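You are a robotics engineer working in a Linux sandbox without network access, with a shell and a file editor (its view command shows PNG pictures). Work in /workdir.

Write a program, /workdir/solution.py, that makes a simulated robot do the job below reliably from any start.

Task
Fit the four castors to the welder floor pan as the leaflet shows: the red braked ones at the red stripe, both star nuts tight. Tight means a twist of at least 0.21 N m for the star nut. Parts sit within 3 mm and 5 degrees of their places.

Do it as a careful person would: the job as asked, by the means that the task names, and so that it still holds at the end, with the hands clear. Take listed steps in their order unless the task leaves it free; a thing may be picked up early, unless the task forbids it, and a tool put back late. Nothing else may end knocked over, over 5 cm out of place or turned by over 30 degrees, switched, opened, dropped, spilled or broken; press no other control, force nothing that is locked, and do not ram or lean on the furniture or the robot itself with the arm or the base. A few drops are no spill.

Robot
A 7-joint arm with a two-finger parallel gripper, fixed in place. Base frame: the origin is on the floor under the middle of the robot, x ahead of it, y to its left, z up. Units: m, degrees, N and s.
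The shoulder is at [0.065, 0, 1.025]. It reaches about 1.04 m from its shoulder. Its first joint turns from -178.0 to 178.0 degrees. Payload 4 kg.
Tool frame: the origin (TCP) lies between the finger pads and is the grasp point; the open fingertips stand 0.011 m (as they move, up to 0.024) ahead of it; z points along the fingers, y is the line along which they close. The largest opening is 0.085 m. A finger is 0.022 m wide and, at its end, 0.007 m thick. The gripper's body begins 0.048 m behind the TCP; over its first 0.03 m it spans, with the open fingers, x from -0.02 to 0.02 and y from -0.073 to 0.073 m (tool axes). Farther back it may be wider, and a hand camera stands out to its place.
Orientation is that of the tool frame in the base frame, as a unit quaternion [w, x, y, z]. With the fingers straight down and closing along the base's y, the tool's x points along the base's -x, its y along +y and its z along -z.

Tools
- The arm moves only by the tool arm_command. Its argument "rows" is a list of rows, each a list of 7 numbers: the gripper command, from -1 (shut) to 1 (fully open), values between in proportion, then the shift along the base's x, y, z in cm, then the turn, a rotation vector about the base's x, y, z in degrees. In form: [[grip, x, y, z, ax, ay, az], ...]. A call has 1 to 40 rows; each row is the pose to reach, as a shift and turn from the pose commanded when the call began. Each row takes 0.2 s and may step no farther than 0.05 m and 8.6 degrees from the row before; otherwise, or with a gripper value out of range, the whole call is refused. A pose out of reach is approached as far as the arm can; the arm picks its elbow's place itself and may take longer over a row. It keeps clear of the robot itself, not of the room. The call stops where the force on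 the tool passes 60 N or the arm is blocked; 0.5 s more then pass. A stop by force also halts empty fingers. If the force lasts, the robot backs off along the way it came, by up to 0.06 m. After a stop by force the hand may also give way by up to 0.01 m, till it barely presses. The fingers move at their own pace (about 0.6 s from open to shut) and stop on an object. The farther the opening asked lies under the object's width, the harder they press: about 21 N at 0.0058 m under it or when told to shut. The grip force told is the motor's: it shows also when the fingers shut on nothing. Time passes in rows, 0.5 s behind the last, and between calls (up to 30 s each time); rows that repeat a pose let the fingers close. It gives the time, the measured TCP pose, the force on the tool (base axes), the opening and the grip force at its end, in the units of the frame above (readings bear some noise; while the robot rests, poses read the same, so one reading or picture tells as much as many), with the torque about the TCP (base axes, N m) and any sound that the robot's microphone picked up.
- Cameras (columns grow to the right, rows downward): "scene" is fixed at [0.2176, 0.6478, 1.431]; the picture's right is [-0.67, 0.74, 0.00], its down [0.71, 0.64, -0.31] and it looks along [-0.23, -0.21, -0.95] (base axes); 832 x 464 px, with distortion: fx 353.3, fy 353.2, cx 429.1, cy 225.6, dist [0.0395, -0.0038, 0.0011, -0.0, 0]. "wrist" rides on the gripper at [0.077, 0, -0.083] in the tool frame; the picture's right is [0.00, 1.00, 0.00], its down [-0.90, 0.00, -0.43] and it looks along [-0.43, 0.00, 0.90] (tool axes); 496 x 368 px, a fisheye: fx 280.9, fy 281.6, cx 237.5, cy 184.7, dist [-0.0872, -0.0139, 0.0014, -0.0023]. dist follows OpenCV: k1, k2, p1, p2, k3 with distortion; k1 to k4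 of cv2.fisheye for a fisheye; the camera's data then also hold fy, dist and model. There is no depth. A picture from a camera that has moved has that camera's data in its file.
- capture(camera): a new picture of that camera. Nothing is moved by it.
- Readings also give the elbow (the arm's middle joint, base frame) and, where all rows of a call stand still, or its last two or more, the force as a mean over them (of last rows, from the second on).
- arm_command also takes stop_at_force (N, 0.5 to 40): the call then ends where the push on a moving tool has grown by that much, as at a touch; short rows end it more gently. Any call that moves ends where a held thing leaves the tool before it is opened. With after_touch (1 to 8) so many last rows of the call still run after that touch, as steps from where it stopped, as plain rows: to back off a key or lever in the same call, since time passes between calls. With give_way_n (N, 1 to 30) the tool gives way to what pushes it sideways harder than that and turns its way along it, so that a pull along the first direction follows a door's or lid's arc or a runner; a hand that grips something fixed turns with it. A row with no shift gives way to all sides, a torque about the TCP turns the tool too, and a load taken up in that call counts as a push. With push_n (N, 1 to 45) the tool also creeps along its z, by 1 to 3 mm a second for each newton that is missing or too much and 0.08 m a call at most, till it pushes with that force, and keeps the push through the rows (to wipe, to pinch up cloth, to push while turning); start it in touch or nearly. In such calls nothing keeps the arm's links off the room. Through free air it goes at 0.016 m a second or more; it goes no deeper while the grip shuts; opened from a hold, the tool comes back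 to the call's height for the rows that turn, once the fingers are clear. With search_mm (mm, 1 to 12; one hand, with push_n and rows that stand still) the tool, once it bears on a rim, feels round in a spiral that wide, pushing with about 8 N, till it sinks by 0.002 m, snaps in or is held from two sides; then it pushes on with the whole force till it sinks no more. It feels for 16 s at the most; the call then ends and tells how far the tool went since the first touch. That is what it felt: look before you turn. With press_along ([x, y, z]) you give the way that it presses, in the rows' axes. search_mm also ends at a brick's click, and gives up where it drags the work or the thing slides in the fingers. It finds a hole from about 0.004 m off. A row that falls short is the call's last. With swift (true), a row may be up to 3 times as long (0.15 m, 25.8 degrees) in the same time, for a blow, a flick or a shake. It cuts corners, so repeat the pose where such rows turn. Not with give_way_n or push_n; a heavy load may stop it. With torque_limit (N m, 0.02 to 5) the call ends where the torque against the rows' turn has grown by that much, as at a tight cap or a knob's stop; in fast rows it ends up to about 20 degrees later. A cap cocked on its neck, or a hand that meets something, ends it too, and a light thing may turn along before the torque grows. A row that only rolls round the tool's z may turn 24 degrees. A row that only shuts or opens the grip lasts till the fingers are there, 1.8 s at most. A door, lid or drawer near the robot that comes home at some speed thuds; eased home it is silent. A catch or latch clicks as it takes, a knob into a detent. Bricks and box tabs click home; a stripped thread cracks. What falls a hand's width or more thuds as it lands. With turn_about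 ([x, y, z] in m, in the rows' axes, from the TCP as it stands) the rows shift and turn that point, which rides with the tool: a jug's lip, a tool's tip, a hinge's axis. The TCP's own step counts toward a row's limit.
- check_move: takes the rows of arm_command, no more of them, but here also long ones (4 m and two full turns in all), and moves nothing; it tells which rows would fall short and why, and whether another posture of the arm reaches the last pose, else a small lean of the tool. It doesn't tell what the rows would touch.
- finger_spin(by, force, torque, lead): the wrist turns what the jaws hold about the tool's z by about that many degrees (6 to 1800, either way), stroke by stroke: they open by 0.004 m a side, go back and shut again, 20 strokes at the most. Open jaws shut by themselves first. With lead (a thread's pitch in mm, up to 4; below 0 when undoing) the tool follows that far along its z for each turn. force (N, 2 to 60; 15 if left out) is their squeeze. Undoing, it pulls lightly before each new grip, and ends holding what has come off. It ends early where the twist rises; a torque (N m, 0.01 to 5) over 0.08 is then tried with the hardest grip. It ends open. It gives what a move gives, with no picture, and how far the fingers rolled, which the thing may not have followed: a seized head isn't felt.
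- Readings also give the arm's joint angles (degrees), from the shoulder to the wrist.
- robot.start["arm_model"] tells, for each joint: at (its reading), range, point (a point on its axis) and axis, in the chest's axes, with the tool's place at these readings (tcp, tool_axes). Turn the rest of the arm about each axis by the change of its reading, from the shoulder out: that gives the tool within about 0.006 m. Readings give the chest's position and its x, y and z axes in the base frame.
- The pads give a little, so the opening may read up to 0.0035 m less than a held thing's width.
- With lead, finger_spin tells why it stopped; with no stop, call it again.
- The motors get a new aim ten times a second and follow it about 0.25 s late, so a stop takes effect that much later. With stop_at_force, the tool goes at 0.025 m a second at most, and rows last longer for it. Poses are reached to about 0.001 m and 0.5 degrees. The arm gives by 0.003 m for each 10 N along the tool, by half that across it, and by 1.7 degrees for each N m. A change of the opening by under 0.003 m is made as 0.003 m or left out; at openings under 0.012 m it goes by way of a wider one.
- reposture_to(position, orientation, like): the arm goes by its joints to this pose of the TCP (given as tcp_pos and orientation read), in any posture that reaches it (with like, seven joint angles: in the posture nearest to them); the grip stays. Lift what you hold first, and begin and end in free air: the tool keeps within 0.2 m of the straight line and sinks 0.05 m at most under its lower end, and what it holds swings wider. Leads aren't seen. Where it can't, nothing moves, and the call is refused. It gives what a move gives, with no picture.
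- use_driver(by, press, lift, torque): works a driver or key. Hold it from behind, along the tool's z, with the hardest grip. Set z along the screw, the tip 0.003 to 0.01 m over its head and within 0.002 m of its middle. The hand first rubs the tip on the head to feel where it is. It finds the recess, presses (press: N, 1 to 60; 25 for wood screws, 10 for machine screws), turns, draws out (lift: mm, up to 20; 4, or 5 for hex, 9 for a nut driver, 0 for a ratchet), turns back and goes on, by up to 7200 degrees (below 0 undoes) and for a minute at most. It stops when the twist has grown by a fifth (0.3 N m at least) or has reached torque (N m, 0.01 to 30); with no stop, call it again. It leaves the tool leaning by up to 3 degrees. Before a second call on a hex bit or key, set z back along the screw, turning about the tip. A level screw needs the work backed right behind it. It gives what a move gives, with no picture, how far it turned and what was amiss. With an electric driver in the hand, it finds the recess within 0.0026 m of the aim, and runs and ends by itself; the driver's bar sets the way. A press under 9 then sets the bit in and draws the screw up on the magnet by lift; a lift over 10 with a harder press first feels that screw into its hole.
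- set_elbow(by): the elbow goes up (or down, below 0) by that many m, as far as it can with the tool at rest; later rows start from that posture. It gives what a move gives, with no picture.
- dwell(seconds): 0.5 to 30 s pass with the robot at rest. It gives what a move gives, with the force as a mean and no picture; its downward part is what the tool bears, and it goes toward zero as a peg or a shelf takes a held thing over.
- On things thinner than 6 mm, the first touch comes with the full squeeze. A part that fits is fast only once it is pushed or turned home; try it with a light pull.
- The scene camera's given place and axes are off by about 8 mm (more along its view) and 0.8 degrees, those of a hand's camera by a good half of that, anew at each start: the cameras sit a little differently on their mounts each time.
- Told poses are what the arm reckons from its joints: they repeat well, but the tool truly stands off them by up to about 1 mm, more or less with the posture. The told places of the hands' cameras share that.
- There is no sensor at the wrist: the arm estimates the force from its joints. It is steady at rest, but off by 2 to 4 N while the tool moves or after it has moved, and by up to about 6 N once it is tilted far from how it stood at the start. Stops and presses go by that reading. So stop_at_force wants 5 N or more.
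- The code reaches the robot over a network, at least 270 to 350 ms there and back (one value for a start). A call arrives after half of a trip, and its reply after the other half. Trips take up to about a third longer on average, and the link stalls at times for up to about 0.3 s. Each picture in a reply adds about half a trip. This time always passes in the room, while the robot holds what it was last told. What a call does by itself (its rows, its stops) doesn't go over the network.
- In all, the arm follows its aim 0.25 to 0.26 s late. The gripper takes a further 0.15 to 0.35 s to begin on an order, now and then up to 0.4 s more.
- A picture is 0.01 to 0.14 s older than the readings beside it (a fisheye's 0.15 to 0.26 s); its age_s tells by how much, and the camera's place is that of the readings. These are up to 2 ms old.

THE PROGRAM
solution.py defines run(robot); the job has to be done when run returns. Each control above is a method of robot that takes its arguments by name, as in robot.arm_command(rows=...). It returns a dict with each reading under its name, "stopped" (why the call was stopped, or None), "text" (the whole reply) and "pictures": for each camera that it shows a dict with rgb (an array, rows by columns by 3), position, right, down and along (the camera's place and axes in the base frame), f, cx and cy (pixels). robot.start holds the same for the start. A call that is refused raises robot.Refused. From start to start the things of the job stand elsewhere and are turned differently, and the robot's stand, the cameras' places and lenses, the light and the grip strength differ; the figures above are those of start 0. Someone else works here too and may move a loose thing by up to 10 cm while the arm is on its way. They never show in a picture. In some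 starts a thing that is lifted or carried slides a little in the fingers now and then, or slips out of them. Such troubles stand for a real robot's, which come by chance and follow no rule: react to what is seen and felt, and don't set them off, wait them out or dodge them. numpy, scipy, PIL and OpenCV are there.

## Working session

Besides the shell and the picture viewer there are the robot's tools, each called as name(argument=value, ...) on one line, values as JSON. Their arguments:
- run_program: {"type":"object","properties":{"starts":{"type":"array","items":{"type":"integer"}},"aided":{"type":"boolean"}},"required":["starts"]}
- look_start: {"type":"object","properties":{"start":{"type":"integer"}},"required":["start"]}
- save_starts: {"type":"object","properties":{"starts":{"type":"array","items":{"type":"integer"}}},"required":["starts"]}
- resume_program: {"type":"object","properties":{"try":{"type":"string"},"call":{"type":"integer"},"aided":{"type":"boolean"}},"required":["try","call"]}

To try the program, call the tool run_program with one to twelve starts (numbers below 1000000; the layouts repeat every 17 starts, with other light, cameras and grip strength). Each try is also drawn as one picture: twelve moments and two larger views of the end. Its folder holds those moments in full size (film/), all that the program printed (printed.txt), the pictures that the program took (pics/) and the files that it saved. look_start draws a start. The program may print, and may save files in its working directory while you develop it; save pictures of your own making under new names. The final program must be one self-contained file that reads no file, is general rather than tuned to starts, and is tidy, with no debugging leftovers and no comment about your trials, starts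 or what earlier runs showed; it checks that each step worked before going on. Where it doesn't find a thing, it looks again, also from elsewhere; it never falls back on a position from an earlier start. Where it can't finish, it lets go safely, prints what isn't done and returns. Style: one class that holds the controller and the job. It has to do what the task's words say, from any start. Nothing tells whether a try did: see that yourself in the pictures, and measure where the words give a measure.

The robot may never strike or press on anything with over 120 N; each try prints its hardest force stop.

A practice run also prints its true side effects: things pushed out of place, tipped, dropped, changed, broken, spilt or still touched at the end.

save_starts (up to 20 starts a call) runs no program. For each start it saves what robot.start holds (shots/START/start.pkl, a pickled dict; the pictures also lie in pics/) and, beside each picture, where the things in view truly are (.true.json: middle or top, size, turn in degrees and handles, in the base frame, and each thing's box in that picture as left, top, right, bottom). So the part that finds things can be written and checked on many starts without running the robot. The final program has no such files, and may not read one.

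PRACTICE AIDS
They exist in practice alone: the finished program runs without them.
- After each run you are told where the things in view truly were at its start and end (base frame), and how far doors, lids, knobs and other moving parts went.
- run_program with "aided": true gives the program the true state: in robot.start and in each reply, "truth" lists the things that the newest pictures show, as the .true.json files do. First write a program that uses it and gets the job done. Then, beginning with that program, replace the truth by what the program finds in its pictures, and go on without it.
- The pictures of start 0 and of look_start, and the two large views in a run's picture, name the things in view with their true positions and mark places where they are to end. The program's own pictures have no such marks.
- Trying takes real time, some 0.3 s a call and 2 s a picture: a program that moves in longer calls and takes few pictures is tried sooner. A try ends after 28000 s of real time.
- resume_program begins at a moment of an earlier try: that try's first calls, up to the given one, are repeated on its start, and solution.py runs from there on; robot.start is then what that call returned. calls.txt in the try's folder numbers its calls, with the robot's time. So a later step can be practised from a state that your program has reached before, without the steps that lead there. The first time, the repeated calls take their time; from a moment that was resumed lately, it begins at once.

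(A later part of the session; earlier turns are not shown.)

```bash
cd /workdir; cat src/c_job.py
```

```text
    def find_pan(self):
        """Looks for the pan with the scene camera and, failing that, with both cameras from elsewhere."""
        views = [self.overview()]
        best, grid = self.spot_pan(views), bench_grid(self.bench)
        middle = grid[(mosaic(views, "green", grid) > 0.6) & (distances(SHOULDER) < 0.75)].mean(0)
        for aside in (0, -0.2, 0.2):
            if rating(best) < 0.68:
                lookout = aimed(middle + aside * direction(azimuth(middle) + 90), 0.38, 0, 25)
                best = max(best, self.spot_pan([self.look_from(lookout), self.overview()]), key=rating)
        if rating(best) < 0.55:
            raise RuntimeError("the pan was not found")
        self.pan = best[1]

    def survey(self):
        """Finds the pan, calibrates the camera on it, and maps the bench round it."""
        self.find_pan()
        middle = self.pan[:3, 3]
        views = [self.look_from(aimed(middle, distance, twist, lean)) for distance, twist, lean in (
            (0.30, 130, 5), (0.24, 60, 0), (0.38, 0, 25), (0.20, 0, 25), (0.24, -60, 0), (0.30, -130, 5))]
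        views += self.side_views(1)
        self.calibrate(views)
        self.outline = bench_plan(bench_colours(views, self.bench)[0], self.bench)
        self.take_stock(self.completed(views))
        self.foreign, self.calibrated = self.clutter, True

    def side_views(self, spread):
        middle = self.pan[:3, 3]
        outward, left = direction(azimuth(middle)), direction(azimuth(middle) + 90)
        return [self.look_from(aimed(middle + a * outward + spread * b * left, 0.33, 0, 25))
                for a, b in ((-0.16, -0.18), (-0.08, 0.2))]

    def completed(self, views):
        """The views, and more of those parts of the bench before and beside the pan that they leave out."""
        grid = bench_grid(self.bench)
        wanted = self.outline.top & (distances(SHOULDER) < radius(self.pan[:3, 3])) & (self.doubt() == 0)
        for _ in range(3):
            detail = np.max([sample(view.clear, project(view, grid)) * sharpness(view, grid) for view in views], 0)
            blind = ndimage.distance_transform_edt(wanted & (detail < LEAST_DETAIL))
            if blind.max() * CELL > 0.012:
                views = views + [self.look_from(aimed(grid.reshape(-1, 3)[blind.argmax()], 0.3, 0, 15))]
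        return views

    def look_round(self, spread):
        """Looks at the pan and the bench afresh, beginning with the place where the hand is."""
        here = at_height(self.tool, self.bench)[:3, 3]
        self.move(drawn_in(at_height(self.tool, max(self.tool[2, 3], self.bench + 0.2))), pace=0.02)
        rests = [rest.pose[:3, 3] for rest in self.lying("washer rest") if self.free_seats("washer")]
        views = [self.look_from(aimed(spot, 0.3, 0, 20)) for spot in [here] + rests]
        for twist, lean in ((60, 5), (-60, 5), (0, 25)):
            views.append(self.look_from(aimed(self.pan[:3, 3], 0.33, twist, lean)))
        if not self.track_pan(views[-1]):
            self.pan = recognise(views[-3:], MODELS["pan"], self.pan, 0.13)[1]
            if not (self.track_pan(views[-1]) or self.track_pan(views[-2])):
                raise RuntimeError("the pan was lost from sight")
        return self.completed(views + self.side_views(spread))

    def take_stock(self, views):
        """Finds the parts that stand as they should, and the heights of all else on the bench."""
        _, bare = bench_colours(views, self.bench)
        earlier = [part for part in self.loose if not (part.askew or at_cells(bare, part.pose[:3, 3]))]
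        self.loose = []
        for name in CASTORS + ("clamp bar", "washer rest", "star nut", "washer"):
            if name == "washer":
                self.find_washers(views)
            else:
                self.search(name, views, bare)
            gap = 0.012 if name == "washer" else 0.03
            for part in earlier:                # what these views do not show is taken to lie where it lay
                if part.name == name and self.missing(name) and self.is_new(part.pose, gap):
                    self.loose.append(part)
        grid, known = bench_grid(self.bench), self.known()
        seen = np.max([sample(without(view, known).clear, project(view, grid)) for view in views], 0) > 0.9
        self.clutter = np.where(seen, ~bare, self.clutter) & self.outline.top
        self.map_clutter()

    def map_clutter(self):
        """What is not a known part counts as an obstacle: the more of the bench it hides, the taller."""
        self.clutter = ndimage.binary_opening(self.clutter & (grown(relief(self.known()), 0.025) == 0))
        behind, rise = self.clutter, 0
        for step in range(30):
            behind = behind & ndimage.shift(self.clutter, step * self.outline.across[1::-1], order=0)
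            rise = rise + 2 * CELL * behind
        heights = self.clutter * (self.bench + np.maximum(rise, 0.035))
        self.strange = np.where(self.outline.ends, 2.0, heights).astype(np.float32)

    def lying(self, name):
        return [part for part in self.loose if part.name == name]

    def missing(self, name):
        """How many parts of a kind are not accounted for."""
        parts = self.loose + self.fitted + [self.held] * bool(self.held)
        return (1 if name == "washer rest" else 2) - sum(part.name == name for part in parts)

    def known(self, *but):
        """The solids of the pan and of the parts on and round it."""
        loose = [part for part in self.loose if not any(part is other for other in but)]
        return (solids(MODELS["pan"], self.pan) + self.on_pan(*but)
                + [s for part in loose for s in solids(MODELS[part.name], part.pose)])

    def on_pan(self, *but):
        fitted = [part for part in self.fitted if not any(part is other for other in but)]
        return [s for part in fitted for s in solids(MODELS[part.name], self.pan @ part.seat)]

    def forget(self, part):
        self.loose = [other for other in self.loose if other is not part]

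    def missed(self, what, pose):
        """How often a part of this name, or a grip of this width, was tried here in vain."""
        return sum(tried == what and apart(pose, other) < 0.02 for tried, other in self.misses)

    def is_new(self, pose, gap=0.02):
        taken = [part.pose for part in self.loose] + [self.pan @ part.seat for part in self.fitted]
        return all(apart(pose, other) > gap for other in taken)

    def doubt(self):
        """A bench map that grows with the distance beyond the ring in which the parts are laid out."""
        return np.maximum(distances(self.pan[:3, 3]) - 0.36, 0)

    def search(self, name, views, bare):
        """Adds parts of this kind that stand upright on the bench to the loose ones."""
        model, missing, doubt, found = MODELS[name], self.missing(name), self.doubt(), []
        if not missing:
            return
        resized = ndimage.binary_erosion if name in CASTORS else ndimage.binary_dilation
        inland = resized(self.outline.top, iterations=2)
        inland &= grown(bare.astype(np.uint8), model.blob + 0.5 * model.height) > 0
        for guess in candidates(views, model, self.bench, inland & (relief(self.known()) == 0), 18, 2 * doubt):
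            sure = [pose for score, pose in found if score > 0.62]
            if len(sure) >= missing:
                break
            if any(apart(guess, pose) < 0.4 * model.blob + 0.6 * model.height for pose in sure):
                continue
            seeing = best_views(views, guess[:3, 3] + model.heart[2] * UP, 3)
            score, pose = recognise(seeing, model, guess, 0.03 if name in CASTORS else 0.016)
            score -= 0.8 * at_cells(doubt, pose[:3, 3]) + 0.25 * at_cells(self.foreign, pose[:3, 3])
            alone = self.is_new(pose) and all(apart(pose, other) > 0.02 for _, other in found)
            likely = score > (0.5 if name in CASTORS else 0.42) and not self.missed(name, pose)
            if likely and alone and at_cells(inland, pose[:3, 3]):
                found.append((score, pose))
        self.loose += [new_part(name, pose) for _, pose in sorted(found, key=rating, reverse=True)[:missing]]

    def free_posts(self):
        """The places on the washers' rest that are free."""
        posts = [rest.pose @ frame((side * REST_SPAN, 0, REST_TOP))
                 for rest in self.lying("washer rest") for side in (-1, 1)]
        return [post[:3, 3] for post in posts if self.is_new(post)]

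    def find_washers(self, views):
        """Looks on their rest and, for any that are not there, on the pan and on the bench."""
        fields = [(rest.pose[:3, 3] + REST_TOP * UP, 0.09, REST_TOP) for rest in self.lying("washer rest")]
        fields += [(self.pan[:3, 3] + PAN_TOP * UP, 0.17, 0), (self.pan[:3, 3], 0.42, 0)]
        for middle, span, room in fields:
            if not self.missing("washer"):
                break
            found = [self.pan @ part.seat for part in self.fitted if part.name == "washer"]
            found = [solids(MODELS["washer"], pose)[0] for pose in found + [part.pose for part in self.lying("washer")]]
            for score, pose in rings([without(view, found) for view in views], middle, span):
                likely = score > 0.58 and abs(self.room_under(pose) - room) < 0.002 and self.missed("washer", pose) < 3
                if likely and self.is_new(pose, 0.012) and self.missing("washer"):
                    self.loose.append(new_part("washer", pose))

    def past_parts(self, view, name, level=0.5):
        """The view with the known parts bleached, and without the pan's stripe if that could pass for this one."""
        pan = solids(MODELS["pan"], self.pan)
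        return without(bleached(view, self.known()[len(pan):], level), pan[1:2] * (MODELS[name].key == "red"))

    def hunt(self, name, views):
        """Takes a close look at the likeliest places for a part that may have fallen anyhow."""
        floor = np.maximum(relief(solids(MODELS["pan"], self.pan)[:1]), self.bench)
        doubt = 2 * self.doubt() + 0.3 * self.foreign + distances(self.last_held)
        views = [self.past_parts(view, name, 0) for view in views]
        guesses = candidates(views, MODELS[name], floor, self.outline.top, 20, doubt)
        found = []
        while guesses and len(found) < 3 and all(part.score < 0.55 for part in found):
            guess = guesses[0]
            guesses = [other for other in guesses if apart(other, guess) > 0.03]
            if self.missed(name, guess) < 4:
                found.append(self.inspect(name, guess[:3, 3]))
                if found[-1].score < 0.55:
                    self.misses += [(name, guess)] * 2
        self.admit(found)

    def admit(self, found):
        """Adds the best of the inspected parts to the loose ones, if it is credible."""
        self.loose += sorted((part for part in found if part.score > 0.33), key=lambda part: -part.score)[:1]
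        self.map_clutter()

    def inspect(self, name, spot):
        """Looks from three sides at a part that may lie anyhow near a spot on the bench or the pan."""
        model, heart = MODELS[name], spot + 0.7 * MODELS[name].heart[2] * UP
        views = [self.past_parts(self.look_from(self.cruising(aimed(heart, 0.22, twist, lean))), name)
                 for twist, lean in ((70, 0), (-70, 0), (0, 20))]
        score, pose = recognise(views, model, frame(np.r_[spot[:2], self.bench]), 0.03)
        if score < 0.6 or self.room_under(pose) < -0.002 or self.missed(name, pose) > 1:
            under = np.maximum(at_cells(relief(self.known()), level_grid(spot, 0, 1, 0.02)), self.bench)
            score, pose = identify(views, model, heart, np.unique(under.round(3))[:2])
        askew = tilt_of(pose) > 6 or foot_of(model, pose) > self.bench + 0.005 or self.missed(name, pose) > 1
        pose = pose if askew else frame(np.r_[pose[:2, 3], self.bench], yaw_of(pose))
        body = solids(model, pose)
        coloured = [np.average(view.maps[model.key] * view.clear, weights=cover(view, body) + 1e-9) for view in views]
        score *= ramp(np.mean(coloured), 0.03, 0.12)
        return new_part(name, pose, askew=askew, score=score - 0.25 * at_cells(self.foreign, heart_of(model, pose)))

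    def locate(self, view, name, near):
        """Measures a part at a known height near a pose. Gives its pose and how far a castor's fork is swivelled."""
        model = MODELS[name]
        if name == "washer":
            score, rough = (rings([view], near[:3, 3], 0.01) + [(0, near)])[0]
            rough = frame(rough[:3, 3], yaw_of(near))
        else:
            guesses = turns_of(near, np.arange(-12, 13, 3) if model.period else [0])
            score, rough = match([view], model, guesses, 0.01, 0.001)
        pose, share, _ = fit_level(view, model, rough, 2, 3)
        if score < 0.3 or share < 0.3 or score + share < 0.9:
            raise RuntimeError(f"the {name} is not where it was")
        return frame(pose[:3, 3], yaw_of(pose)), wrap(yaw_of(rough) - yaw_of(pose)) * (name in CASTORS)

    def track_pan(self, view):
        """Measures the pan afresh, past the parts that hide it."""
        model = MODELS["pan"]
        view = without(view, self.on_pan())
        _, rough = match([view], model, turns_of(self.pan, (-2, 0, 2)), 0.012, 0.002)
        fits = [fit([view], model, guess, (3, 3, 1.5, 0.15, 0.15, 1.5)) for guess in (self.pan, rough)]
        pose, share, strength = max(fits, key=lambda entry: entry[2])
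        if share < 0.55 or strength < 40:
            return False
        self.pan = frame(pose[:3, 3], yaw_of(pose))
        return True

    def track_hold(self, view):
        """Checks that the part is still held, and follows it if it has slid in the fingers."""
        part = self.held
        model, was = MODELS[part.name], self.tool @ part.hold
        if not self.holding():
            raise RuntimeError(f"the {part.name} left the fingers")
        turn, spans = 2 if model.period else 0.02, (3, 2, 1.5, 1.2)
        slides = np.arange(-0.002, 0.013 + SAG * (part.name in CASTORS), 0.002)
        guesses = [shifted(was, slide * way) for slide in slides for way in (-UP, self.tool[:3, 2])]
        guesses += turns_of(was, (-3, 3, -6, 6, -9, 9, -12, 12) * bool(model.period))
        others = (fit([view], model, guess, (0.4, 0.4, 1, 0.1, 0.1, turn), spans) for guess in guesses)
        first = fit([view], model, was, (0.8, 0.8, 0.5, 0.1, 0.1, turn), spans)
        part.hold = np.linalg.inv(self.tool) @ bettered(first, others, 0.9)[0]

    def holding(self):
        return self.held is not None and abs(self.opening - self.held.width) < 0.004

    # ------------------------------------------------------------ planning

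    def heights(self, *but):
        return np.maximum(self.strange, relief(self.known(*but)))

    def obstacles(self, *but):
        """Height maps of all that the hand may meet, from the cores of things outwards, each with a price."""
        heights = self.heights(*but)
        cores = cv2.erode(heights, cv2.getStructuringElement(cv2.MORPH_CROSS, (3, 3)))
< truncated lines 256-379 >
...sher that lies flat they slide on the ground."""
        self.move(shifted(target, 0.04 * UP))
        if part.name == "washer" and self.room_under(part.pose) < WASHER:
            self.jaws(width + 0.005)
            self.move(shifted(target, 0.006 * UP), pace=0.01, rest=1, stop_at_force=10)
            self.move(shifted(target, -0.006 * UP), pace=0.001, stop_at_force=5)
            self.send([self.tool] * 3, push_n=4)
            self.width = 0.0
            self.send([self.tool] * 5, push_n=4)
        else:
            if self.move(target, pace=0.005, rest=1, stop_at_force=10):
                self.settle(target)
            elif not part.askew or self.tool[2, 3] > target[2, 3] + 0.005:
                raise RuntimeError(f"the fingers met something on the way to the {part.name}")
            self.jaws(0.0)
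            self.send([self.tool] * 2)
        if abs(self.opening - width) > (0.011 if part.askew else 0.004):
            raise RuntimeError(f"the fingers missed the {part.name}")

    def lift(self, part, hold):
        self.held, part.hold, part.width = part, hold, self.opening
        if not self.move(shifted(self.tool, 0.03 * UP), pace=0.01):
            raise RuntimeError(f"the {part.name} could not be lifted ({self.reply['stopped']})")

    def pick(self, part, grip):
        """Measures a part from close by, grips it, sees how it lies in the fingers, and lifts it."""
        self.hover(part.pose @ grip.tool, grip.width)
        self.forget(part)
        self.misses.append((part.name, part.pose))
        pose, swivel = self.locate(self.look(), part.name, part.pose)
        if abs(swivel) < 10:
            self.grasp(part, pose @ grip.tool, grip.width)
        else:                                   # pressed down, the plate stays while the fork is turned in line with it
            self.grasp(part, pose @ frame(yaw=swivel) @ grip.tool, grip.width)
            self.move(shifted(self.tool, -0.0015 * UP))
            self.move(shifted(pose @ grip.tool, -0.0015 * UP), rest=1)
        self.misses.pop()
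        pose = fit_level(self.look(), MODELS[part.name], pose, 1.5, 2)[0]
        self.lift(part, np.linalg.inv(self.tool) @ pose)

    def set_right(self, part):
        """Takes a part that lies askew to a clear spot on the bench and stands it up there."""
        grip, end = self.plan_righting(part)
        self.hover(grip.tool, grip.width)
        self.forget(part)
        self.misses.append((grip.width, grip.tool))
        self.grasp(part, grip.tool, grip.width)
        self.lift(part, grip.hold)
        self.travel(end)
        self.lower_to(shifted(end, -0.006 * UP))
        spot = np.r_[heart_of(MODELS[part.name], end @ grip.hold)[:2], self.bench]
        self.misses = [(tried, pose) for tried, pose in self.misses
                       if tried != part.name or apart(pose, frame(spot)) > 0.04]
        self.admit([self.inspect(part.name, spot)])

    def carrying_to(self, pose):
        """The tool pose that brings the held part to this pose."""
        tool = pose @ np.linalg.inv(self.held.hold)
        tool = tool_frame(tool[:3, 3], yaw_of(tool), lean_of(tool))
        return shifted(tool, pose[:3, 3] - (tool @ self.held.hold)[:3, 3])

    def height_over(self, pose):
        return (self.tool @ self.held.hold)[2, 3] - pose[2, 3]

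    def let_go(self):
        self.jaws(self.opening + PLAY)
        self.send([self.tool])
        self.held = None
        self.move(shifted(self.tool, HOVER * UP), pace=0.015, rest=2)

    def lower_to(self, tool):
        """Goes down until the held part touches, and lets go."""
        self.move(shifted(tool, 0.026 * UP))
        self.move(tool, pace=0.002, stop_at_force=7)
        self.let_go()

    def set_down(self, pose):
        part = self.held
        self.travel(self.carrying_to(pose))
        self.send([self.tool] * 2)
        self.track_hold(self.look())
        self.lower_to(self.carrying_to(shifted(pose, -0.001 * UP)))
        self.loose.append(new_part(part.name, pose))

    def put_by(self):
        """Sets the held part down where it can be taken afresh: a washer on its rest, all else on the bench."""
        spot = (self.free_posts() * (self.held.name == "washer") + [self.spare_spot(self.tool)])[0]
        self.set_down(frame(spot, yaw_of(tool_frame(spot, azimuth(spot) - 180) @ self.held.hold)))

    def line_up(self, seat, entry):
        """Brings the held part to just over its pins or stud, measuring it and the pan on the way."""
        self.travel(self.carrying_to(self.pan @ seat))
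        self.send([self.tool] * 2)
        for clearance in (0.008, 0.002):
            view = self.look()
            self.track_hold(view)
            if not self.track_pan(self.past_hand(view)):
                raise RuntimeError("the pan is not where it was")
            above = self.carrying_to(shifted(self.pan @ seat, (entry + clearance) * UP))
            self.move(at_height(above, self.tool[2, 3]))
            self.move(above, pace=0.01, rest=2)
        self.settle(above)

    def put_on(self, seat):
        """Lowers the held part on to its pins or stud, feeling for them if need be, and lets go once it is down."""
        part = self.held
        entry = PIN if part.name in CASTORS else STUD_TOP - seat[2, 3]
        for _ in range(3):
            self.line_up(seat, entry)
            goal = self.pan @ seat
            overhang = (self.tool @ part.hold)[2, 3] - lowest_tip(self.tool, self.opening)
            end = {"washer": max(0.0, overhang), "star nut": THREAD}.get(part.name, 0.0)
            depth = end - (0.001 if end else 0.008)
            self.move(self.carrying_to(shifted(goal, depth * UP)), pace=0.001, stop_at_force=7)
            if self.holding() and self.height_over(goal) > end + 0.002:
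                self.send([self.tool] * 5, push_n=8, search_mm=3, press_along=[0, 0, -1])
            if not self.holding() or self.height_over(goal) < end + 0.003:
                break
            self.move(shifted(self.tool, 0.012 * UP), pace=0.005)
        else:
            raise RuntimeError(f"the {part.name} does not go on")
        self.let_go()
        if not self.confirm(self.look(), part.name, seat):
            raise RuntimeError(f"the {part.name} does not sit in its place")

    def confirm(self, view, name, seat):
        """Counts a part as fitted if the view shows it at the seat."""
        part = new_part(name, seat=seat)
        self.fitted.append(part)
        if self.sits(view, part, THREAD * (name == "star nut")):
            return True
        self.fitted.pop()
        return False

    def sits(self, view, part, raised=0.0):
        self.track_pan(view)
        model, expected = MODELS[part.name], shifted(self.pan @ part.seat, raised * UP)
        pose, share, _ = fit_level(view, model, expected, 2, 3)
        score, _ = match([view], model, [pose], 0, 0.001)
        turned = abs(wrap(yaw_of(pose) - yaw_of(expected)))
        return score > 0.15 and share > 0.35 and apart(pose, expected) < 0.002 and turned < 3

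    # ------------------------------------------------------------ tightening

    def round_nut(self, nut, grip, heading):
        return frame(nut.pose[:3, 3], heading) @ grip

    def plan_strokes(self, nut):
        """The least leaning grip with which a stroke is in reach and in the clear, and the stroke's first heading."""
        stack = [part for part in self.fitted if apart(part.seat, nut.seat) < 0.01]
        obstacles = self.obstacles(*stack)
        points = np.vstack([hand_points(WIDTHS["star nut"] + extra) for extra in (0, NUT_PLAY)])
        headings = azimuth(nut.pose[:3, 3]) - 180 + np.arange(120, -121, -TURN_STEP)
        ways = []
        for grip in map(turning_grip, range(0, 41, 5)):
            tools = [self.round_nut(nut, grip, heading) for heading in headings]
            costs = [self.awkwardness(tool, points, obstacles, 0.02) for tool in tools]
            worst = ndimage.maximum_filter1d(costs, round(SWEEP / TURN_STEP) + 1, mode="constant", cval=np.inf)
            worst += lean_of(grip) / 15 + np.abs(headings - headings.mean()) / 300
            ways.append((worst.min(), grip, headings[worst.argmin()] + SWEEP / 2))
        cost, grip, first = min(ways, key=rating)
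        if cost > MOST_COST:
            raise RuntimeError("there is no room to turn the star nut")
        return grip, first

    def twist_felt(self, nut):
        """The torque on the hand about the nut's axis."""
        arm = self.tool[:3, 3] - nut.pose[:3, 3]
        return (self.reply["ft_torque"] + np.cross(arm, self.reply["ft_force"]))[2]

    def stroke(self, nut, grip, first, last, press):
        """Swings back, grips the nut as hard as the hand can, turns it and lets go. Gives the torque at the end."""
        def arc(start, end, sink):
            steps = np.linspace(0, 1, int(abs(end - start) / TURN_STEP) + 2)[1:]
            return [shifted(self.round_nut(nut, grip, start + k * (end - start)), sink(k) * UP) for k in steps]
        lead = PITCH * (first - last) / 360 + press
        back = arc(first + wrap(yaw_of(self.tool) - first), first, lambda k: k * lead)
        back += back[-1:]
        forth = back[-1:] * 2 + arc(first, last, lambda k: (1 - k) * lead)
        self.send(back + forth, [self.width] * len(back) + [0.0] * len(forth))
        if self.reply["stopped"] or abs(self.opening - WIDTHS["star nut"]) > 0.004:
            raise RuntimeError(f"the star nut could not be turned ({self.reply['stopped']})")
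        borne = self.twist_felt(nut)
        self.jaws(self.width)
        return borne - self.twist_felt(nut)

    def tighten(self, nut):
        """Runs the nut down and goes on until it has repeatedly borne more than the torque asked."""
        nut.pose = self.pan @ nut.seat          # kept through the strokes, as the fingers draw the pan to it
        grip, first = self.plan_strokes(nut)
        self.width = WIDTHS["star nut"] + NUT_PLAY
        self.travel(self.round_nut(nut, grip, first))
        self.move(shifted(self.round_nut(nut, grip, first), 0.035 * UP), pace=0.02)
        if not self.move(self.round_nut(nut, grip, first), pace=0.005, stop_at_force=10):
            raise RuntimeError("the fingers met something on the way to the star nut")
        sweep = SWEEP
        while not bears(nut.felt):
            count = len(nut.felt)
            if count >= MOST_STROKES:
                raise RuntimeError("the star nut does not get tight")
            if count % 6 == 5:
                self.raise_elbow()
                if not self.track_pan(self.look()) or apart(self.pan @ nut.seat, nut.pose) > 0.01:
                    raise RuntimeError("the pan is not where it was")
            nut.felt.append(self.stroke(nut, grip, first, first - sweep, 0.001 * (count < 4)))
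            if count > RUN_DOWN and nut.felt[-1] < TIGHT:       # the pads hold best on some parts of the lobes
                sweep = sweep - 5 if sweep > 25 else SWEEP
        self.move(shifted(self.tool, HOVER * UP), pace=0.015, rest=2)
        nut.tight = self.sits(self.look(), nut)
        if not nut.tight:
            nut.felt = [0.0] * len(nut.felt)
            raise RuntimeError("the star nut is stiff but not down")

    # ------------------------------------------------------------ the job

    def fit_one(self, name):
        """Takes the handiest part of a kind to its seat, or to a spot from where it gets there."""
        if not self.lying(name):
            raise RuntimeError(f"no {name} was found")
        way = min(map(self.plan_fitting, self.lying(name)), key=lambda way: way.cost)
        if way.grip is None:
            raise RuntimeError(f"no {name} can be reached")
        self.pick(way.part, way.grip)
        if way.seat is None:
            self.set_down(way.goal)
        else:
            self.put_on(way.seat)

    def next_kind(self):
        return next((name for name in ORDER if self.free_seats(name)), None)

    def slack_nuts(self):
        return [part for part in self.fitted if part.name == "star nut" and not part.tight]

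    def left_to_do(self):
        return ([f"fit a {name}" for name in ORDER for _ in self.free_seats(name)]
                + ["tighten a star nut"] * len(self.slack_nuts() + self.free_seats("star nut")))

    def free_hand(self):
        """Opens the fingers unless they hold a loose part."""
        if not self.holding():
            self.held = None
            self.jaws(max(self.opening, WIDTHS["washer"]) + PLAY / 2)

    def recover(self):
        """After a setback: frees the hand, and finds out how things stand."""
        self.free_hand()
        views = self.look_round(1 + 0.4 * (self.setbacks % 3 == 2))
        self.take_stock(views)
        if self.held:
            self.put_by()
        name = self.next_kind()
        for seat in self.free_seats(name) if name else []:
            if self.missing(name) and apart(self.pan @ seat, frame(self.last_held)) < 0.04:
                self.confirm(self.look_from(self.cruising(aimed((self.pan @ seat)[:3, 3], 0.17, 0, 15))), name, seat)
        if name and name != "washer" and self.missing(name):
            self.hunt(name, views)

    def next_step(self):
        """The step that is due, or None if there is nothing more that can be done."""
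        fallen = [part for part in self.loose if part.askew]
        nuts = [nut for nut in self.slack_nuts() if len(nut.felt) < MOST_STROKES]
        if not self.calibrated:
            return self.survey
        if self.astray:
            return self.recover
        if fallen:
            return lambda: self.set_right(fallen[0])
        if nuts:
            return lambda: self.tighten(nuts[0])
        return (lambda: self.fit_one(self.next_kind())) if self.next_kind() else None

    def attempt(self, step):
        try:
            step()
            self.astray = False
        except Exception as problem:            # whatever goes wrong, the hand must not be left holding a part
            print(f"Setback after {self.reply['time_s']:.0f} s: {problem}")
            self.setbacks, self.astray = self.setbacks + 1, True

    def withdraw(self):
        """Sets down whatever is still held, right where it is, and lifts the hand clear."""
        self.free_hand()
        if self.held:
            self.move(at_height(self.tool, self.bench), pace=0.005, stop_at_force=7)
            self.let_go()
        self.move(drawn_in(shifted(self.tool, 0.08 * UP)))

    def work(self):
        for _ in range(MOST_STEPS):
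            step = self.next_step()
            if step is None or self.setbacks >= MOST_SETBACKS:
                break
            self.attempt(step)
        if self.holding():
            self.attempt(self.put_by)
        self.attempt(self.withdraw)
        left = self.left_to_do()
        print("Not done: " + ", ".join(left) if left else "Done: all four castors are fitted and both nuts are tight.")


def run(robot):
    CastorFitter(robot).work()
```

run_program(starts=[212,213,214,215,216,217,218,219,220,221,222,223])

```text
start 212: the program ran to its end; ended at 1382 s after 606 calls; force stops 0; side effects: none; picture: runs/038_start212/film.png
truly, at the start (base frame, m): welder floor pan middle [0.404, 0.496, 0.756], turned -41.0 degrees; braked castor middle [0.348, 0.307, 0.732], turned 93.0 degrees; braked castor middle [0.168, 0.573, 0.732], turned -166.0 degrees; clamp bar middle [0.117, 0.504, 0.739], turned -109.0 degrees; wide washer middle [0.218, 0.386, 0.746], turned -55.0 degrees; plain castor middle [0.294, 0.677, 0.732], turned -26.0 degrees; plain castor middle [0.589, 0.368, 0.732], turned -41.0 degrees; clamp bar middle [0.488, 0.175, 0.739], turned 157.0 degrees; wide washer middle [0.251, 0.338, 0.746], turned -55.0 degrees; star nut middle [0.152, 0.416, 0.736], turned 58.0 degrees; star nut middle [0.269, 0.432, 0.736], turned 136.0 degrees; braked castor wheel middle [0.347, 0.321, 0.771], turned to -0.0 degrees (shut 0.0, open 360.0); braked castor fork middle [0.347, 0.312, 0.752], turned to 0.0 degrees (shut 0.0, open 360.0); braked castor pedal middle [0.346, 0.341, 0.742], turned to -0.0 degrees (shut 0.0, open 24.0); plain castor wheel middle [0.6, 0.359, 0.771], turned to -0.0 degrees (shut 0.0, open 360.0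); plain castor fork middle [0.593, 0.365, 0.752], turned to 0.0 degrees (shut 0.0, open 360.0)
truly, at the end (base frame, m): welder floor pan middle [0.402, 0.495, 0.756], turned -40.0 degrees; braked castor middle [0.375, 0.604, 0.752], turned 50.0 degrees; braked castor middle [0.291, 0.503, 0.752], turned -130.0 degrees; clamp bar middle [0.47, 0.437, 0.76], turned 140.0 degrees; plain castor middle [0.428, 0.387, 0.752], turned -130.0 degrees; plain castor middle [0.513, 0.488, 0.752], turned 50.0 degrees; clamp bar middle [0.334, 0.554, 0.76], turned 141.0 degrees; star nut middle [0.333, 0.554, 0.778], turned -79.0 degrees; star nut middle [0.471, 0.437, 0.778], turned 23.0 degrees; plain castor wheel middle [0.522, 0.499, 0.791], turned to -1.3 degrees (shut 0.0, open 360.0); plain castor wheel middle [0.419, 0.377, 0.791], turned to -1.1 degrees (shut 0.0, open 360.0); plain castor fork middle [0.516, 0.492, 0.772], turned to 0.0 degrees (shut 0.0, open 360.0); plain castor fork middle [0.425, 0.384, 0.772], turned to 0.2 degrees (shut 0.0, open 360.0); braked castor wheel middle [0.282, 0.492, 0.791], turned to 0.2 degrees (shut 0.0, open 360.0); braked castor wheel middle [0.384, 0.615, 0.791], turned to 0.8 degrees (shut 0.0, open 360.0); braked castor fork middle [0.288, 0.499, 0.772], turned to 0.3 degrees (shut 0.0, open 360.0)
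truly, parts that move: braked castor wheel turns from 0 (shut) to 360 (open) degrees: -0 at the start, -0.6 to 2.3 on the way, 0.2 at the end; braked castor fork turns from 0 (shut) to 360 (open) degrees: 0 at the start, -1 to 1.3 on the way, 0.3 at the end; braked castor pedal turns from 0 (shut) to 24 (open) degrees: -0 at the start, -0 to -0 on the way, -0 at the end; plain castor wheel turns from 0 (shut) to 360 (open) degrees: -0 at the start, -0.7 to 0.1 on the way, -0.7 at the end; plain castor fork turns from 0 (shut) to 360 (open) degrees: 0 at the start, -0.1 to 0.3 on the way, 0.2 at the end; plain castor wheel turns from 0 (shut) to 360 (open) degrees: -0 at the start, -0 to -0 on the way, -0 at the end; plain castor wheel turns from 0 (shut) to 360 (open) degrees: -0 at the start, -0 to -0 on the way, -0 at the end; braked castor wheel turns from 0 (shut) to 360 (open) degrees: -0 at the start, -0 to -0 on the way, -0 at the end
Done: all four castors are fitted and both nuts are tight.

start 213: the program ran to its end; ended at 1430 s after 613 calls; force stops 0; side effects: none; picture: runs/038_start213/film.png
truly, at the start (base frame, m): welder floor pan middle [0.415, 0.612, 0.756], turned -53.0 degrees; braked castor middle [0.46, 0.349, 0.732], turned -17.0 degrees; braked castor middle [0.211, 0.704, 0.732], turned 137.0 degrees; clamp bar middle [0.078, 0.683, 0.739], turned 81.0 degrees; wide washer middle [0.245, 0.483, 0.746], turned -61.0 degrees; plain castor middle [0.226, 0.808, 0.732], turned -53.0 degrees; plain castor middle [0.666, 0.46, 0.732], turned 49.0 degrees; clamp bar middle [0.587, 0.416, 0.739], turned 25.0 degrees; wide washer middle [0.273, 0.432, 0.746], turned -61.0 degrees; star nut middle [0.212, 0.606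, 0.736], turned -143.0 degrees; star nut middle [0.354, 0.407, 0.736], turned -23.0 degrees; washer rest middle [0.259, 0.458, 0.737], turned -61.0 degrees; braked castor wheel middle [0.201, 0.714, 0.771], turned to -0.0 degrees (shut 0.0, open 360.0); braked castor fork middle [0.207, 0.707, 0.752], turned to 0.0 degrees (shut 0.0, open 360.0); braked castor pedal middle [0.186, 0.727, 0.742], turned to -0.0 degrees (shut 0.0, open 24.0); brass outlet guide middle [0.052, 0.77, 0.746], turned 45.0 degrees
truly, at the end (base frame, m): welder floor pan middle [0.414, 0.612, 0.756], turned -53.0 degrees; braked castor middle [0.308, 0.644, 0.752], turned -143.0 degrees; braked castor middle [0.413, 0.723, 0.752], turned 37.0 degrees; clamp bar middle [0.36, 0.684, 0.76], turned -53.0 degrees; plain castor middle [0.416, 0.501, 0.752], turned -143.0 degrees; plain castor middle [0.521, 0.58, 0.752], turned 37.0 degrees; clamp bar middle [0.468, 0.54, 0.76], turned -52.0 degrees; star nut middle [0.361, 0.684, 0.778], turned 145.0 degrees; star nut middle [0.468, 0.54, 0.778], turned -48.0 degrees; braked castor wheel middle [0.297, 0.636, 0.791], turned to -0.8 degrees (shut 0.0, open 360.0); braked castor fork middle [0.304, 0.641, 0.772], turned to -0.1 degrees (shut 0.0, open 360.0); braked castor wheel middle [0.425, 0.732, 0.791], turned to -1.0 degrees (shut 0.0, open 360.0); braked castor fork middle [0.417, 0.726, 0.772], turned to -0.4 degrees (shut 0.0, open 360.0); plain castor wheel middle [0.405, 0.492, 0.791], turned to -1.9 degrees (shut 0.0, open 360.0); plain castor fork middle [0.412, 0.498, 0.772], turned to 0.1 degrees (shut 0.0, open 360.0); plain castor wheel middle [0.532, 0.588, 0.791], turned to 0.1 degrees (shut 0.0, open 360.0)
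truly, parts that move: braked castor wheel turns from 0 (shut) to 360 (open) degrees: -0 at the start, -0.7 to -0 on the way, -0.7 at the end; braked castor fork turns from 0 (shut) to 360 (open) degrees: 0 at the start, -0.5 to 0.1 on the way, -0 at the end; braked castor pedal turns from 0 (shut) to 24 (open) degrees: -0 at the start, -0 to -0 on the way, -0 at the end; braked castor wheel turns from 0 (shut) to 360 (open) degrees: -0 at the start, -0 to -0 on the way, -0 at the end; braked castor fork turns from 0 (shut) to 360 (open) degrees: 0 at the start, 0 to 0 on the way, 0 at the end; braked castor wheel turns from 0 (shut) to 360 (open) degrees: -0 at the start, -0 to -0 on the way, -0 at the end; braked castor fork turns from 0 (shut) to 360 (open) degrees: 0 at the start, 0 to 0 on the way, 0 at the end; plain castor wheel turns from 0 (shut) to 360 (open) degrees: -0 at the start, -1.9 to -0 on the way, -1.9 at the end
Done: all four castors are fitted and both nuts are tight.

start 214: the program ran to its end; ended at 1362 s after 579 calls; force stops 0; side effects: none; picture: runs/038_start214/film.png
truly, at the start (base frame, m): welder floor pan middle [0.4, 0.513, 0.756], turned -45.0 degrees; braked castor middle [0.45, 0.306, 0.732], turned 45.0 degrees; braked castor middle [0.135, 0.685, 0.732], turned -41.0 degrees; clamp bar middle [0.211, 0.586, 0.739], turned -73.0 degrees; wide washer middle [0.297, 0.323, 0.746], turned -42.0 degrees; plain castor middle [0.282, 0.78, 0.732], turned 105.0 degrees; plain castor middle [0.59, 0.417, 0.732], turned 145.0 degrees; clamp bar middle [0.477, 0.186, 0.739], turned 30.0 degrees; wide washer middle [0.34, 0.284, 0.746], turned -42.0 degrees; star nut middle [0.221, 0.331, 0.736],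 turned -85.0 degrees; star nut middle [0.267, 0.381, 0.736], turned 89.0 degrees; braked castor wheel middle [0.46, 0.316, 0.771], turned to -0.0 degrees (shut 0.0, open 360.0); braked castor fork middle [0.453, 0.31, 0.752], turned to 0.0 degrees (shut 0.0, open 360.0); braked castor pedal middle [0.474, 0.33, 0.742], turned to -0.0 degrees (shut 0.0, open 24.0); washer rest middle [0.318, 0.304, 0.737], turned -42.0 degrees; plain castor wheel middle [0.578, 0.425, 0.771], turned to -0.0 degrees (shut 0.0, open 360.0)
truly, at the end (base frame, m): welder floor pan middle [0.399, 0.513, 0.756], turned -45.0 degrees; braked castor middle [0.382, 0.624, 0.752], turned 45.0 degrees; braked castor middle [0.289, 0.53, 0.752], turned -135.0 degrees; clamp bar middle [0.336, 0.577, 0.76], turned -45.0 degrees; plain castor middle [0.51, 0.496, 0.752], turned 45.0 degrees; plain castor middle [0.417, 0.403, 0.752], turned -135.0 degrees; clamp bar middle [0.463, 0.45, 0.76], turned -45.0 degrees; star nut middle [0.463, 0.449, 0.778], turned -100.0 degrees; star nut middle [0.336, 0.577, 0.778], turned -52.0 degrees; plain castor wheel middle [0.407, 0.393, 0.791], turned to -1.3 degrees (shut 0.0, open 360.0); plain castor wheel middle [0.52, 0.506, 0.791], turned to -0.5 degrees (shut 0.0, open 360.0); plain castor fork middle [0.413, 0.399, 0.772], turned to -0.3 degrees (shut 0.0, open 360.0); plain castor fork middle [0.513, 0.499, 0.772], turned to -1.3 degrees (shut 0.0, open 360.0); braked castor wheel middle [0.28, 0.521, 0.791], turned to 0.4 degrees (shut 0.0, open 360.0); braked castor wheel middle [0.392, 0.634, 0.791], turned to -1.7 degrees (shut 0.0, open 360.0); braked castor fork middle [0.286, 0.527, 0.772], turned to -0.1 degrees (shut 0.0, open 360.0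)
truly, parts that move: braked castor wheel turns from 0 (shut) to 360 (open) degrees: -0 at the start, -0.4 to 0.4 on the way, 0.4 at the end; braked castor fork turns from 0 (shut) to 360 (open) degrees: 0 at the start, -0.3 to 1.4 on the way, -0.1 at the end; braked castor pedal turns from 0 (shut) to 24 (open) degrees: -0 at the start, -0 to -0 on the way, -0 at the end; plain castor wheel turns from 0 (shut) to 360 (open) degrees: -0 at the start, -0.8 to -0 on the way, -0.8 at the end; plain castor fork turns from 0 (shut) to 360 (open) degrees: 0 at the start, -0.9 to 0 on the way, -0.3 at the end; braked castor wheel turns from 0 (shut) to 360 (open) degrees: -0 at the start, -0 to -0 on the way, -0 at the end; braked castor wheel turns from 0 (shut) to 360 (open) degrees: -0 at the start, -0 to -0 on the way, -0 at the end; braked castor wheel turns from 0 (shut) to 360 (open) degrees: -0 at the start, -0 to -0 on the way, -0 at the end
Done: all four castors are fitted and both nuts are tight.

start 215: the program ran to its end; ended at 1779 s after 772 calls; force stops 0; side effects: none; picture: runs/038_start215/film.png
truly, at the start (base frame, m): welder floor pan middle [0.353, 0.523, 0.756], turned -144.0 degrees; braked castor middle [0.504, 0.402, 0.732], turned 16.0 degrees; braked castor middle [0.099, 0.597, 0.732], turned -177.0 degrees; clamp bar middle [0.088, 0.446, 0.739], turned 50.0 degrees; wide washer middle [0.225, 0.358, 0.746], turned -44.0 degrees; plain castor middle [0.239, 0.739, 0.732], turned 178.0 degrees; plain castor middle [0.573, 0.507, 0.732], turned 24.0 degrees; clamp bar middle [0.566, 0.271, 0.739], turned 156.0 degrees; wide washer middle [0.267, 0.318, 0.746], turned -44.0 degrees; star nut middle [0.138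, 0.381, 0.736], turned 165.0 degrees; star nut middle [0.431, 0.303, 0.736], turned 100.0 degrees; braked castor wheel middle [0.085, 0.596, 0.771], turned to -0.0 degrees (shut 0.0, open 360.0); braked castor pedal middle [0.064, 0.595, 0.742], turned to -0.0 degrees (shut 0.0, open 24.0); braked castor fork middle [0.094, 0.597, 0.752], turned to 0.0 degrees (shut 0.0, open 360.0); brass outlet guide middle [0.017, 0.664, 0.746], turned 45.0 degrees; grooved feed roll middle [-0.042, 0.7, 0.736], turned -45.0 degrees
truly, at the end (base frame, m): welder floor pan middle [0.353, 0.523, 0.756], turned -144.0 degrees; braked castor middle [0.387, 0.629, 0.752], turned 126.0 degrees; braked castor middle [0.465, 0.523, 0.752], turned -54.0 degrees; clamp bar middle [0.426, 0.577, 0.76], turned 36.0 degrees; plain castor middle [0.32, 0.417, 0.752], turned -54.0 degrees; plain castor middle [0.242, 0.523, 0.752], turned 126.0 degrees; clamp bar middle [0.281, 0.469, 0.76], turned -144.0 degrees; star nut middle [0.426, 0.576, 0.778], turned 141.0 degrees; star nut middle [0.281, 0.47, 0.778], turned 78.0 degrees; braked castor wheel middle [0.473, 0.511, 0.791], turned to -0.1 degrees (shut 0.0, open 360.0); braked castor wheel middle [0.379, 0.641, 0.791], turned to 0.0 degrees (shut 0.0, open 360.0); braked castor fork middle [0.467, 0.519, 0.772], turned to 0.2 degrees (shut 0.0, open 360.0); braked castor fork middle [0.384, 0.633, 0.772], turned to -0.5 degrees (shut 0.0, open 360.0); braked castor pedal middle [0.367, 0.657, 0.762], turned to -0.0 degrees (shut 0.0, open 24.0); plain castor wheel middle [0.327, 0.405, 0.791], turned to -11.0 degrees (shut 0.0, open 360.0); plain castor wheel middle [0.233, 0.534, 0.791], turned to 0.0 degrees (shut 0.0, open 360.0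)
truly, parts that move: braked castor wheel turns from 0 (shut) to 360 (open) degrees: -0 at the start, -0 to 0.1 on the way, 0.1 at the end; braked castor pedal turns from 0 (shut) to 24 (open) degrees: -0 at the start, -0 to -0 on the way, -0 at the end; braked castor fork turns from 0 (shut) to 360 (open) degrees: 0 at the start, -0.4 to 0.2 on the way, 0.2 at the end; braked castor wheel turns from 0 (shut) to 360 (open) degrees: -0 at the start, -0 to 0.1 on the way, 0.1 at the end; plain castor wheel turns from 0 (shut) to 360 (open) degrees: -0 at the start, -10.9 to 24 on the way, -10.9 at the end; braked castor wheel turns from 0 (shut) to 360 (open) degrees: -0 at the start, -0 to -0 on the way, -0 at the end; plain castor fork turns from 0 (shut) to 360 (open) degrees: 0 at the start, -10.9 to 0.4 on the way, -2.2 at the end; braked castor fork turns from 0 (shut) to 360 (open) degrees: 0 at the start, 0 to 0 on the way, 0 at the end
Setback after 365 s: the arm did not get through (stopped in row 8: the held thing left the tool; the commanded pose is now the measured one)
Setback after 596 s: the clamp bar does not sit in its place
Done: all four castors are fitted and both nuts are tight.

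start 216: the program ran to its end; ended at 1367 s after 579 calls; force stops 0; side effects: none; picture: runs/038_start216/film.png
truly, at the start (base frame, m): welder floor pan middle [0.379, 0.41, 0.756], turned -39.0 degrees; braked castor middle [0.438, 0.185, 0.732], turned 179.0 degrees; braked castor middle [0.118, 0.446, 0.732], turned -50.0 degrees; clamp bar middle [0.042, 0.509, 0.739], turned -8.0 degrees; wide washer middle [0.191, 0.364, 0.746], turned -35.0 degrees; plain castor middle [0.145, 0.585, 0.732], turned -106.0 degrees; plain castor middle [0.582, 0.306, 0.732], turned 6.0 degrees; clamp bar middle [0.452, 0.062, 0.739], turned -91.0 degrees; wide washer middle [0.239, 0.33, 0.746], turned -35.0 degrees; star nut middle [0.107, 0.347, 0.736], turned -130.0 degrees; star nut middle [0.312, 0.211, 0.736], turned -161.0 degrees; braked castor wheel middle [0.424, 0.185, 0.771], turned to -0.0 degrees (shut 0.0, open 360.0); braked castor fork middle [0.433, 0.185, 0.752], turned to 0.0 degrees (shut 0.0, open 360.0); braked castor pedal middle [0.403, 0.186, 0.742], turned to -0.0 degrees (shut 0.0, open 24.0); plain castor wheel middle [0.596, 0.308, 0.771], turned to -0.0 degrees (shut 0.0, open 360.0); plain castor fork middle [0.587, 0.307, 0.752], turned to 0.0 degrees (shut 0.0, open 360.0)
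truly, at the end (base frame, m): welder floor pan middle [0.379, 0.41, 0.756], turned -39.0 degrees; braked castor middle [0.267, 0.416, 0.752], turned -129.0 degrees; braked castor middle [0.35, 0.518, 0.752], turned 51.0 degrees; clamp bar middle [0.309, 0.466, 0.76], turned -38.0 degrees; plain castor middle [0.407, 0.303, 0.752], turned -129.0 degrees; plain castor middle [0.49, 0.405, 0.752], turned 52.0 degrees; clamp bar middle [0.448, 0.354, 0.76], turned -38.0 degrees; star nut middle [0.449, 0.354, 0.778], turned 136.0 degrees; star nut middle [0.309, 0.467, 0.778], turned -165.0 degrees; plain castor wheel middle [0.499, 0.416, 0.791], turned to -1.5 degrees (shut 0.0, open 360.0); plain castor wheel middle [0.399, 0.292, 0.791], turned to -1.1 degrees (shut 0.0, open 360.0); plain castor fork middle [0.493, 0.409, 0.772], turned to 0.1 degrees (shut 0.0, open 360.0); plain castor fork middle [0.404, 0.299, 0.772], turned to -0.3 degrees (shut 0.0, open 360.0); braked castor wheel middle [0.358, 0.529, 0.791], turned to -1.6 degrees (shut 0.0, open 360.0); braked castor wheel middle [0.258, 0.405, 0.791], turned to 0.7 degrees (shut 0.0, open 360.0); braked castor fork middle [0.353, 0.522, 0.772], turned to 0.2 degrees (shut 0.0, open 360.0)
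truly, parts that move: braked castor wheel turns from 0 (shut) to 360 (open) degrees: -0 at the start, -1.6 to 0.2 on the way, -1.6 at the end; braked castor fork turns from 0 (shut) to 360 (open) degrees: 0 at the start, -0.5 to 0.6 on the way, 0.2 at the end; braked castor pedal turns from 0 (shut) to 24 (open) degrees: -0 at the start, -0 to -0 on the way, -0 at the end; plain castor wheel turns from 0 (shut) to 360 (open) degrees: -0 at the start, -0.1 to 0.1 on the way, 0.1 at the end; plain castor fork turns from 0 (shut) to 360 (open) degrees: 0 at the start, -0.4 to 0.6 on the way, -0.4 at the end; braked castor wheel turns from 0 (shut) to 360 (open) degrees: -0 at the start, -0 to -0 on the way, -0 at the end; braked castor wheel turns from 0 (shut) to 360 (open) degrees: -0 at the start, -0 to -0 on the way, -0 at the end; braked castor pedal turns from 0 (shut) to 24 (open) degrees: -0 at the start, -0 to -0 on the way, -0 at the end
Setback after 351 s: the fingers missed the clamp bar
Done: all four castors are fitted and both nuts are tight.

start 217: the program ran to its end; ended at 1479 s after 625 calls; force stops 0; side effects: none; picture: runs/038_start217/film.png
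truly, at the start (base frame, m): welder floor pan middle [0.399, 0.557, 0.756], turned -48.0 degrees; braked castor middle [0.519, 0.277, 0.732], turned -17.0 degrees; braked castor middle [0.188, 0.602, 0.732], turned 142.0 degrees; clamp bar middle [0.083, 0.63, 0.739], turned -155.0 degrees; wide washer middle [0.236, 0.427, 0.746], turned -37.0 degrees; plain castor middle [0.234, 0.717, 0.732], turned -23.0 degrees; plain castor middle [0.669, 0.506, 0.732], turned -23.0 degrees; clamp bar middle [0.429, 0.19, 0.739], turned 81.0 degrees; wide washer middle [0.282, 0.392, 0.746], turned -37.0 degrees; star nut middle [0.158, 0.49, 0.736], turned -52.0 degrees; star nut middle [0.426, 0.344, 0.736], turned -155.0 degrees; washer rest middle [0.259, 0.409, 0.737], turned -37.0 degrees; braked castor wheel middle [0.177, 0.611, 0.771], turned to -0.0 degrees (shut 0.0, open 360.0); braked castor fork middle [0.184, 0.605, 0.752], turned to 0.0 degrees (shut 0.0, open 360.0); braked castor pedal middle [0.161, 0.623, 0.742], turned to -0.0 degrees (shut 0.0, open 24.0); plain castor wheel middle [0.247, 0.711, 0.771], turned to -0.0 degrees (shut 0.0, open 360.0)
truly, at the end (base frame, m): welder floor pan middle [0.4, 0.558, 0.756], turned -49.0 degrees; braked castor middle [0.389, 0.669, 0.752], turned 42.0 degrees; braked castor middle [0.291, 0.582, 0.752], turned -138.0 degrees; clamp bar middle [0.459, 0.491, 0.76], turned 132.0 degrees; plain castor middle [0.41, 0.448, 0.752], turned -139.0 degrees; plain castor middle [0.509, 0.535, 0.752], turned 42.0 degrees; clamp bar middle [0.34, 0.625, 0.76], turned -48.0 degrees; star nut middle [0.34, 0.626, 0.778], turned -76.0 degrees; star nut middle [0.459, 0.491, 0.778], turned 180.0 degrees; braked castor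 wheel middle [0.28, 0.573, 0.791], turned to -0.3 degrees (shut 0.0, open 360.0); braked castor fork middle [0.287, 0.579, 0.772], turned to 0.6 degrees (shut 0.0, open 360.0); braked castor wheel middle [0.4, 0.678, 0.791], turned to -0.5 degrees (shut 0.0, open 360.0); braked castor fork middle [0.393, 0.673, 0.772], turned to -0.1 degrees (shut 0.0, open 360.0); braked castor pedal middle [0.415, 0.692, 0.762], turned to -0.0 degrees (shut 0.0, open 24.0); plain castor wheel middle [0.399, 0.438, 0.791], turned to -20.8 degrees (shut 0.0, open 360.0); plain castor fork middle [0.406, 0.444, 0.772], turned to 0.4 degrees (shut 0.0, open 360.0)
truly, parts that move: braked castor wheel turns from 0 (shut) to 360 (open) degrees: -0 at the start, -0 to 0.2 on the way, -0 at the end; braked castor fork turns from 0 (shut) to 360 (open) degrees: 0 at the start, -0.9 to 0.8 on the way, 0.6 at the end; braked castor pedal turns from 0 (shut) to 24 (open) degrees: -0 at the start, -0 to -0 on the way, -0 at the end; plain castor wheel turns from 0 (shut) to 360 (open) degrees: -0 at the start, -20.8 to 23 on the way, -20.8 at the end; plain castor fork turns from 0 (shut) to 360 (open) degrees: 0 at the start, -0.2 to 0.4 on the way, 0.4 at the end; braked castor wheel turns from 0 (shut) to 360 (open) degrees: -0 at the start, -0 to -0 on the way, -0 at the end; braked castor fork turns from 0 (shut) to 360 (open) degrees: 0 at the start, 0 to 0 on the way, 0 at the end; braked castor wheel turns from 0 (shut) to 360 (open) degrees: -0 at the start, -0 to -0 on the way, -0 at the end
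Done: all four castors are fitted and both nuts are tight.

start 218: the program ran to its end; ended at 1985 s after 852 calls; force stops 0; side effects: none; picture: runs/038_start218/film.png
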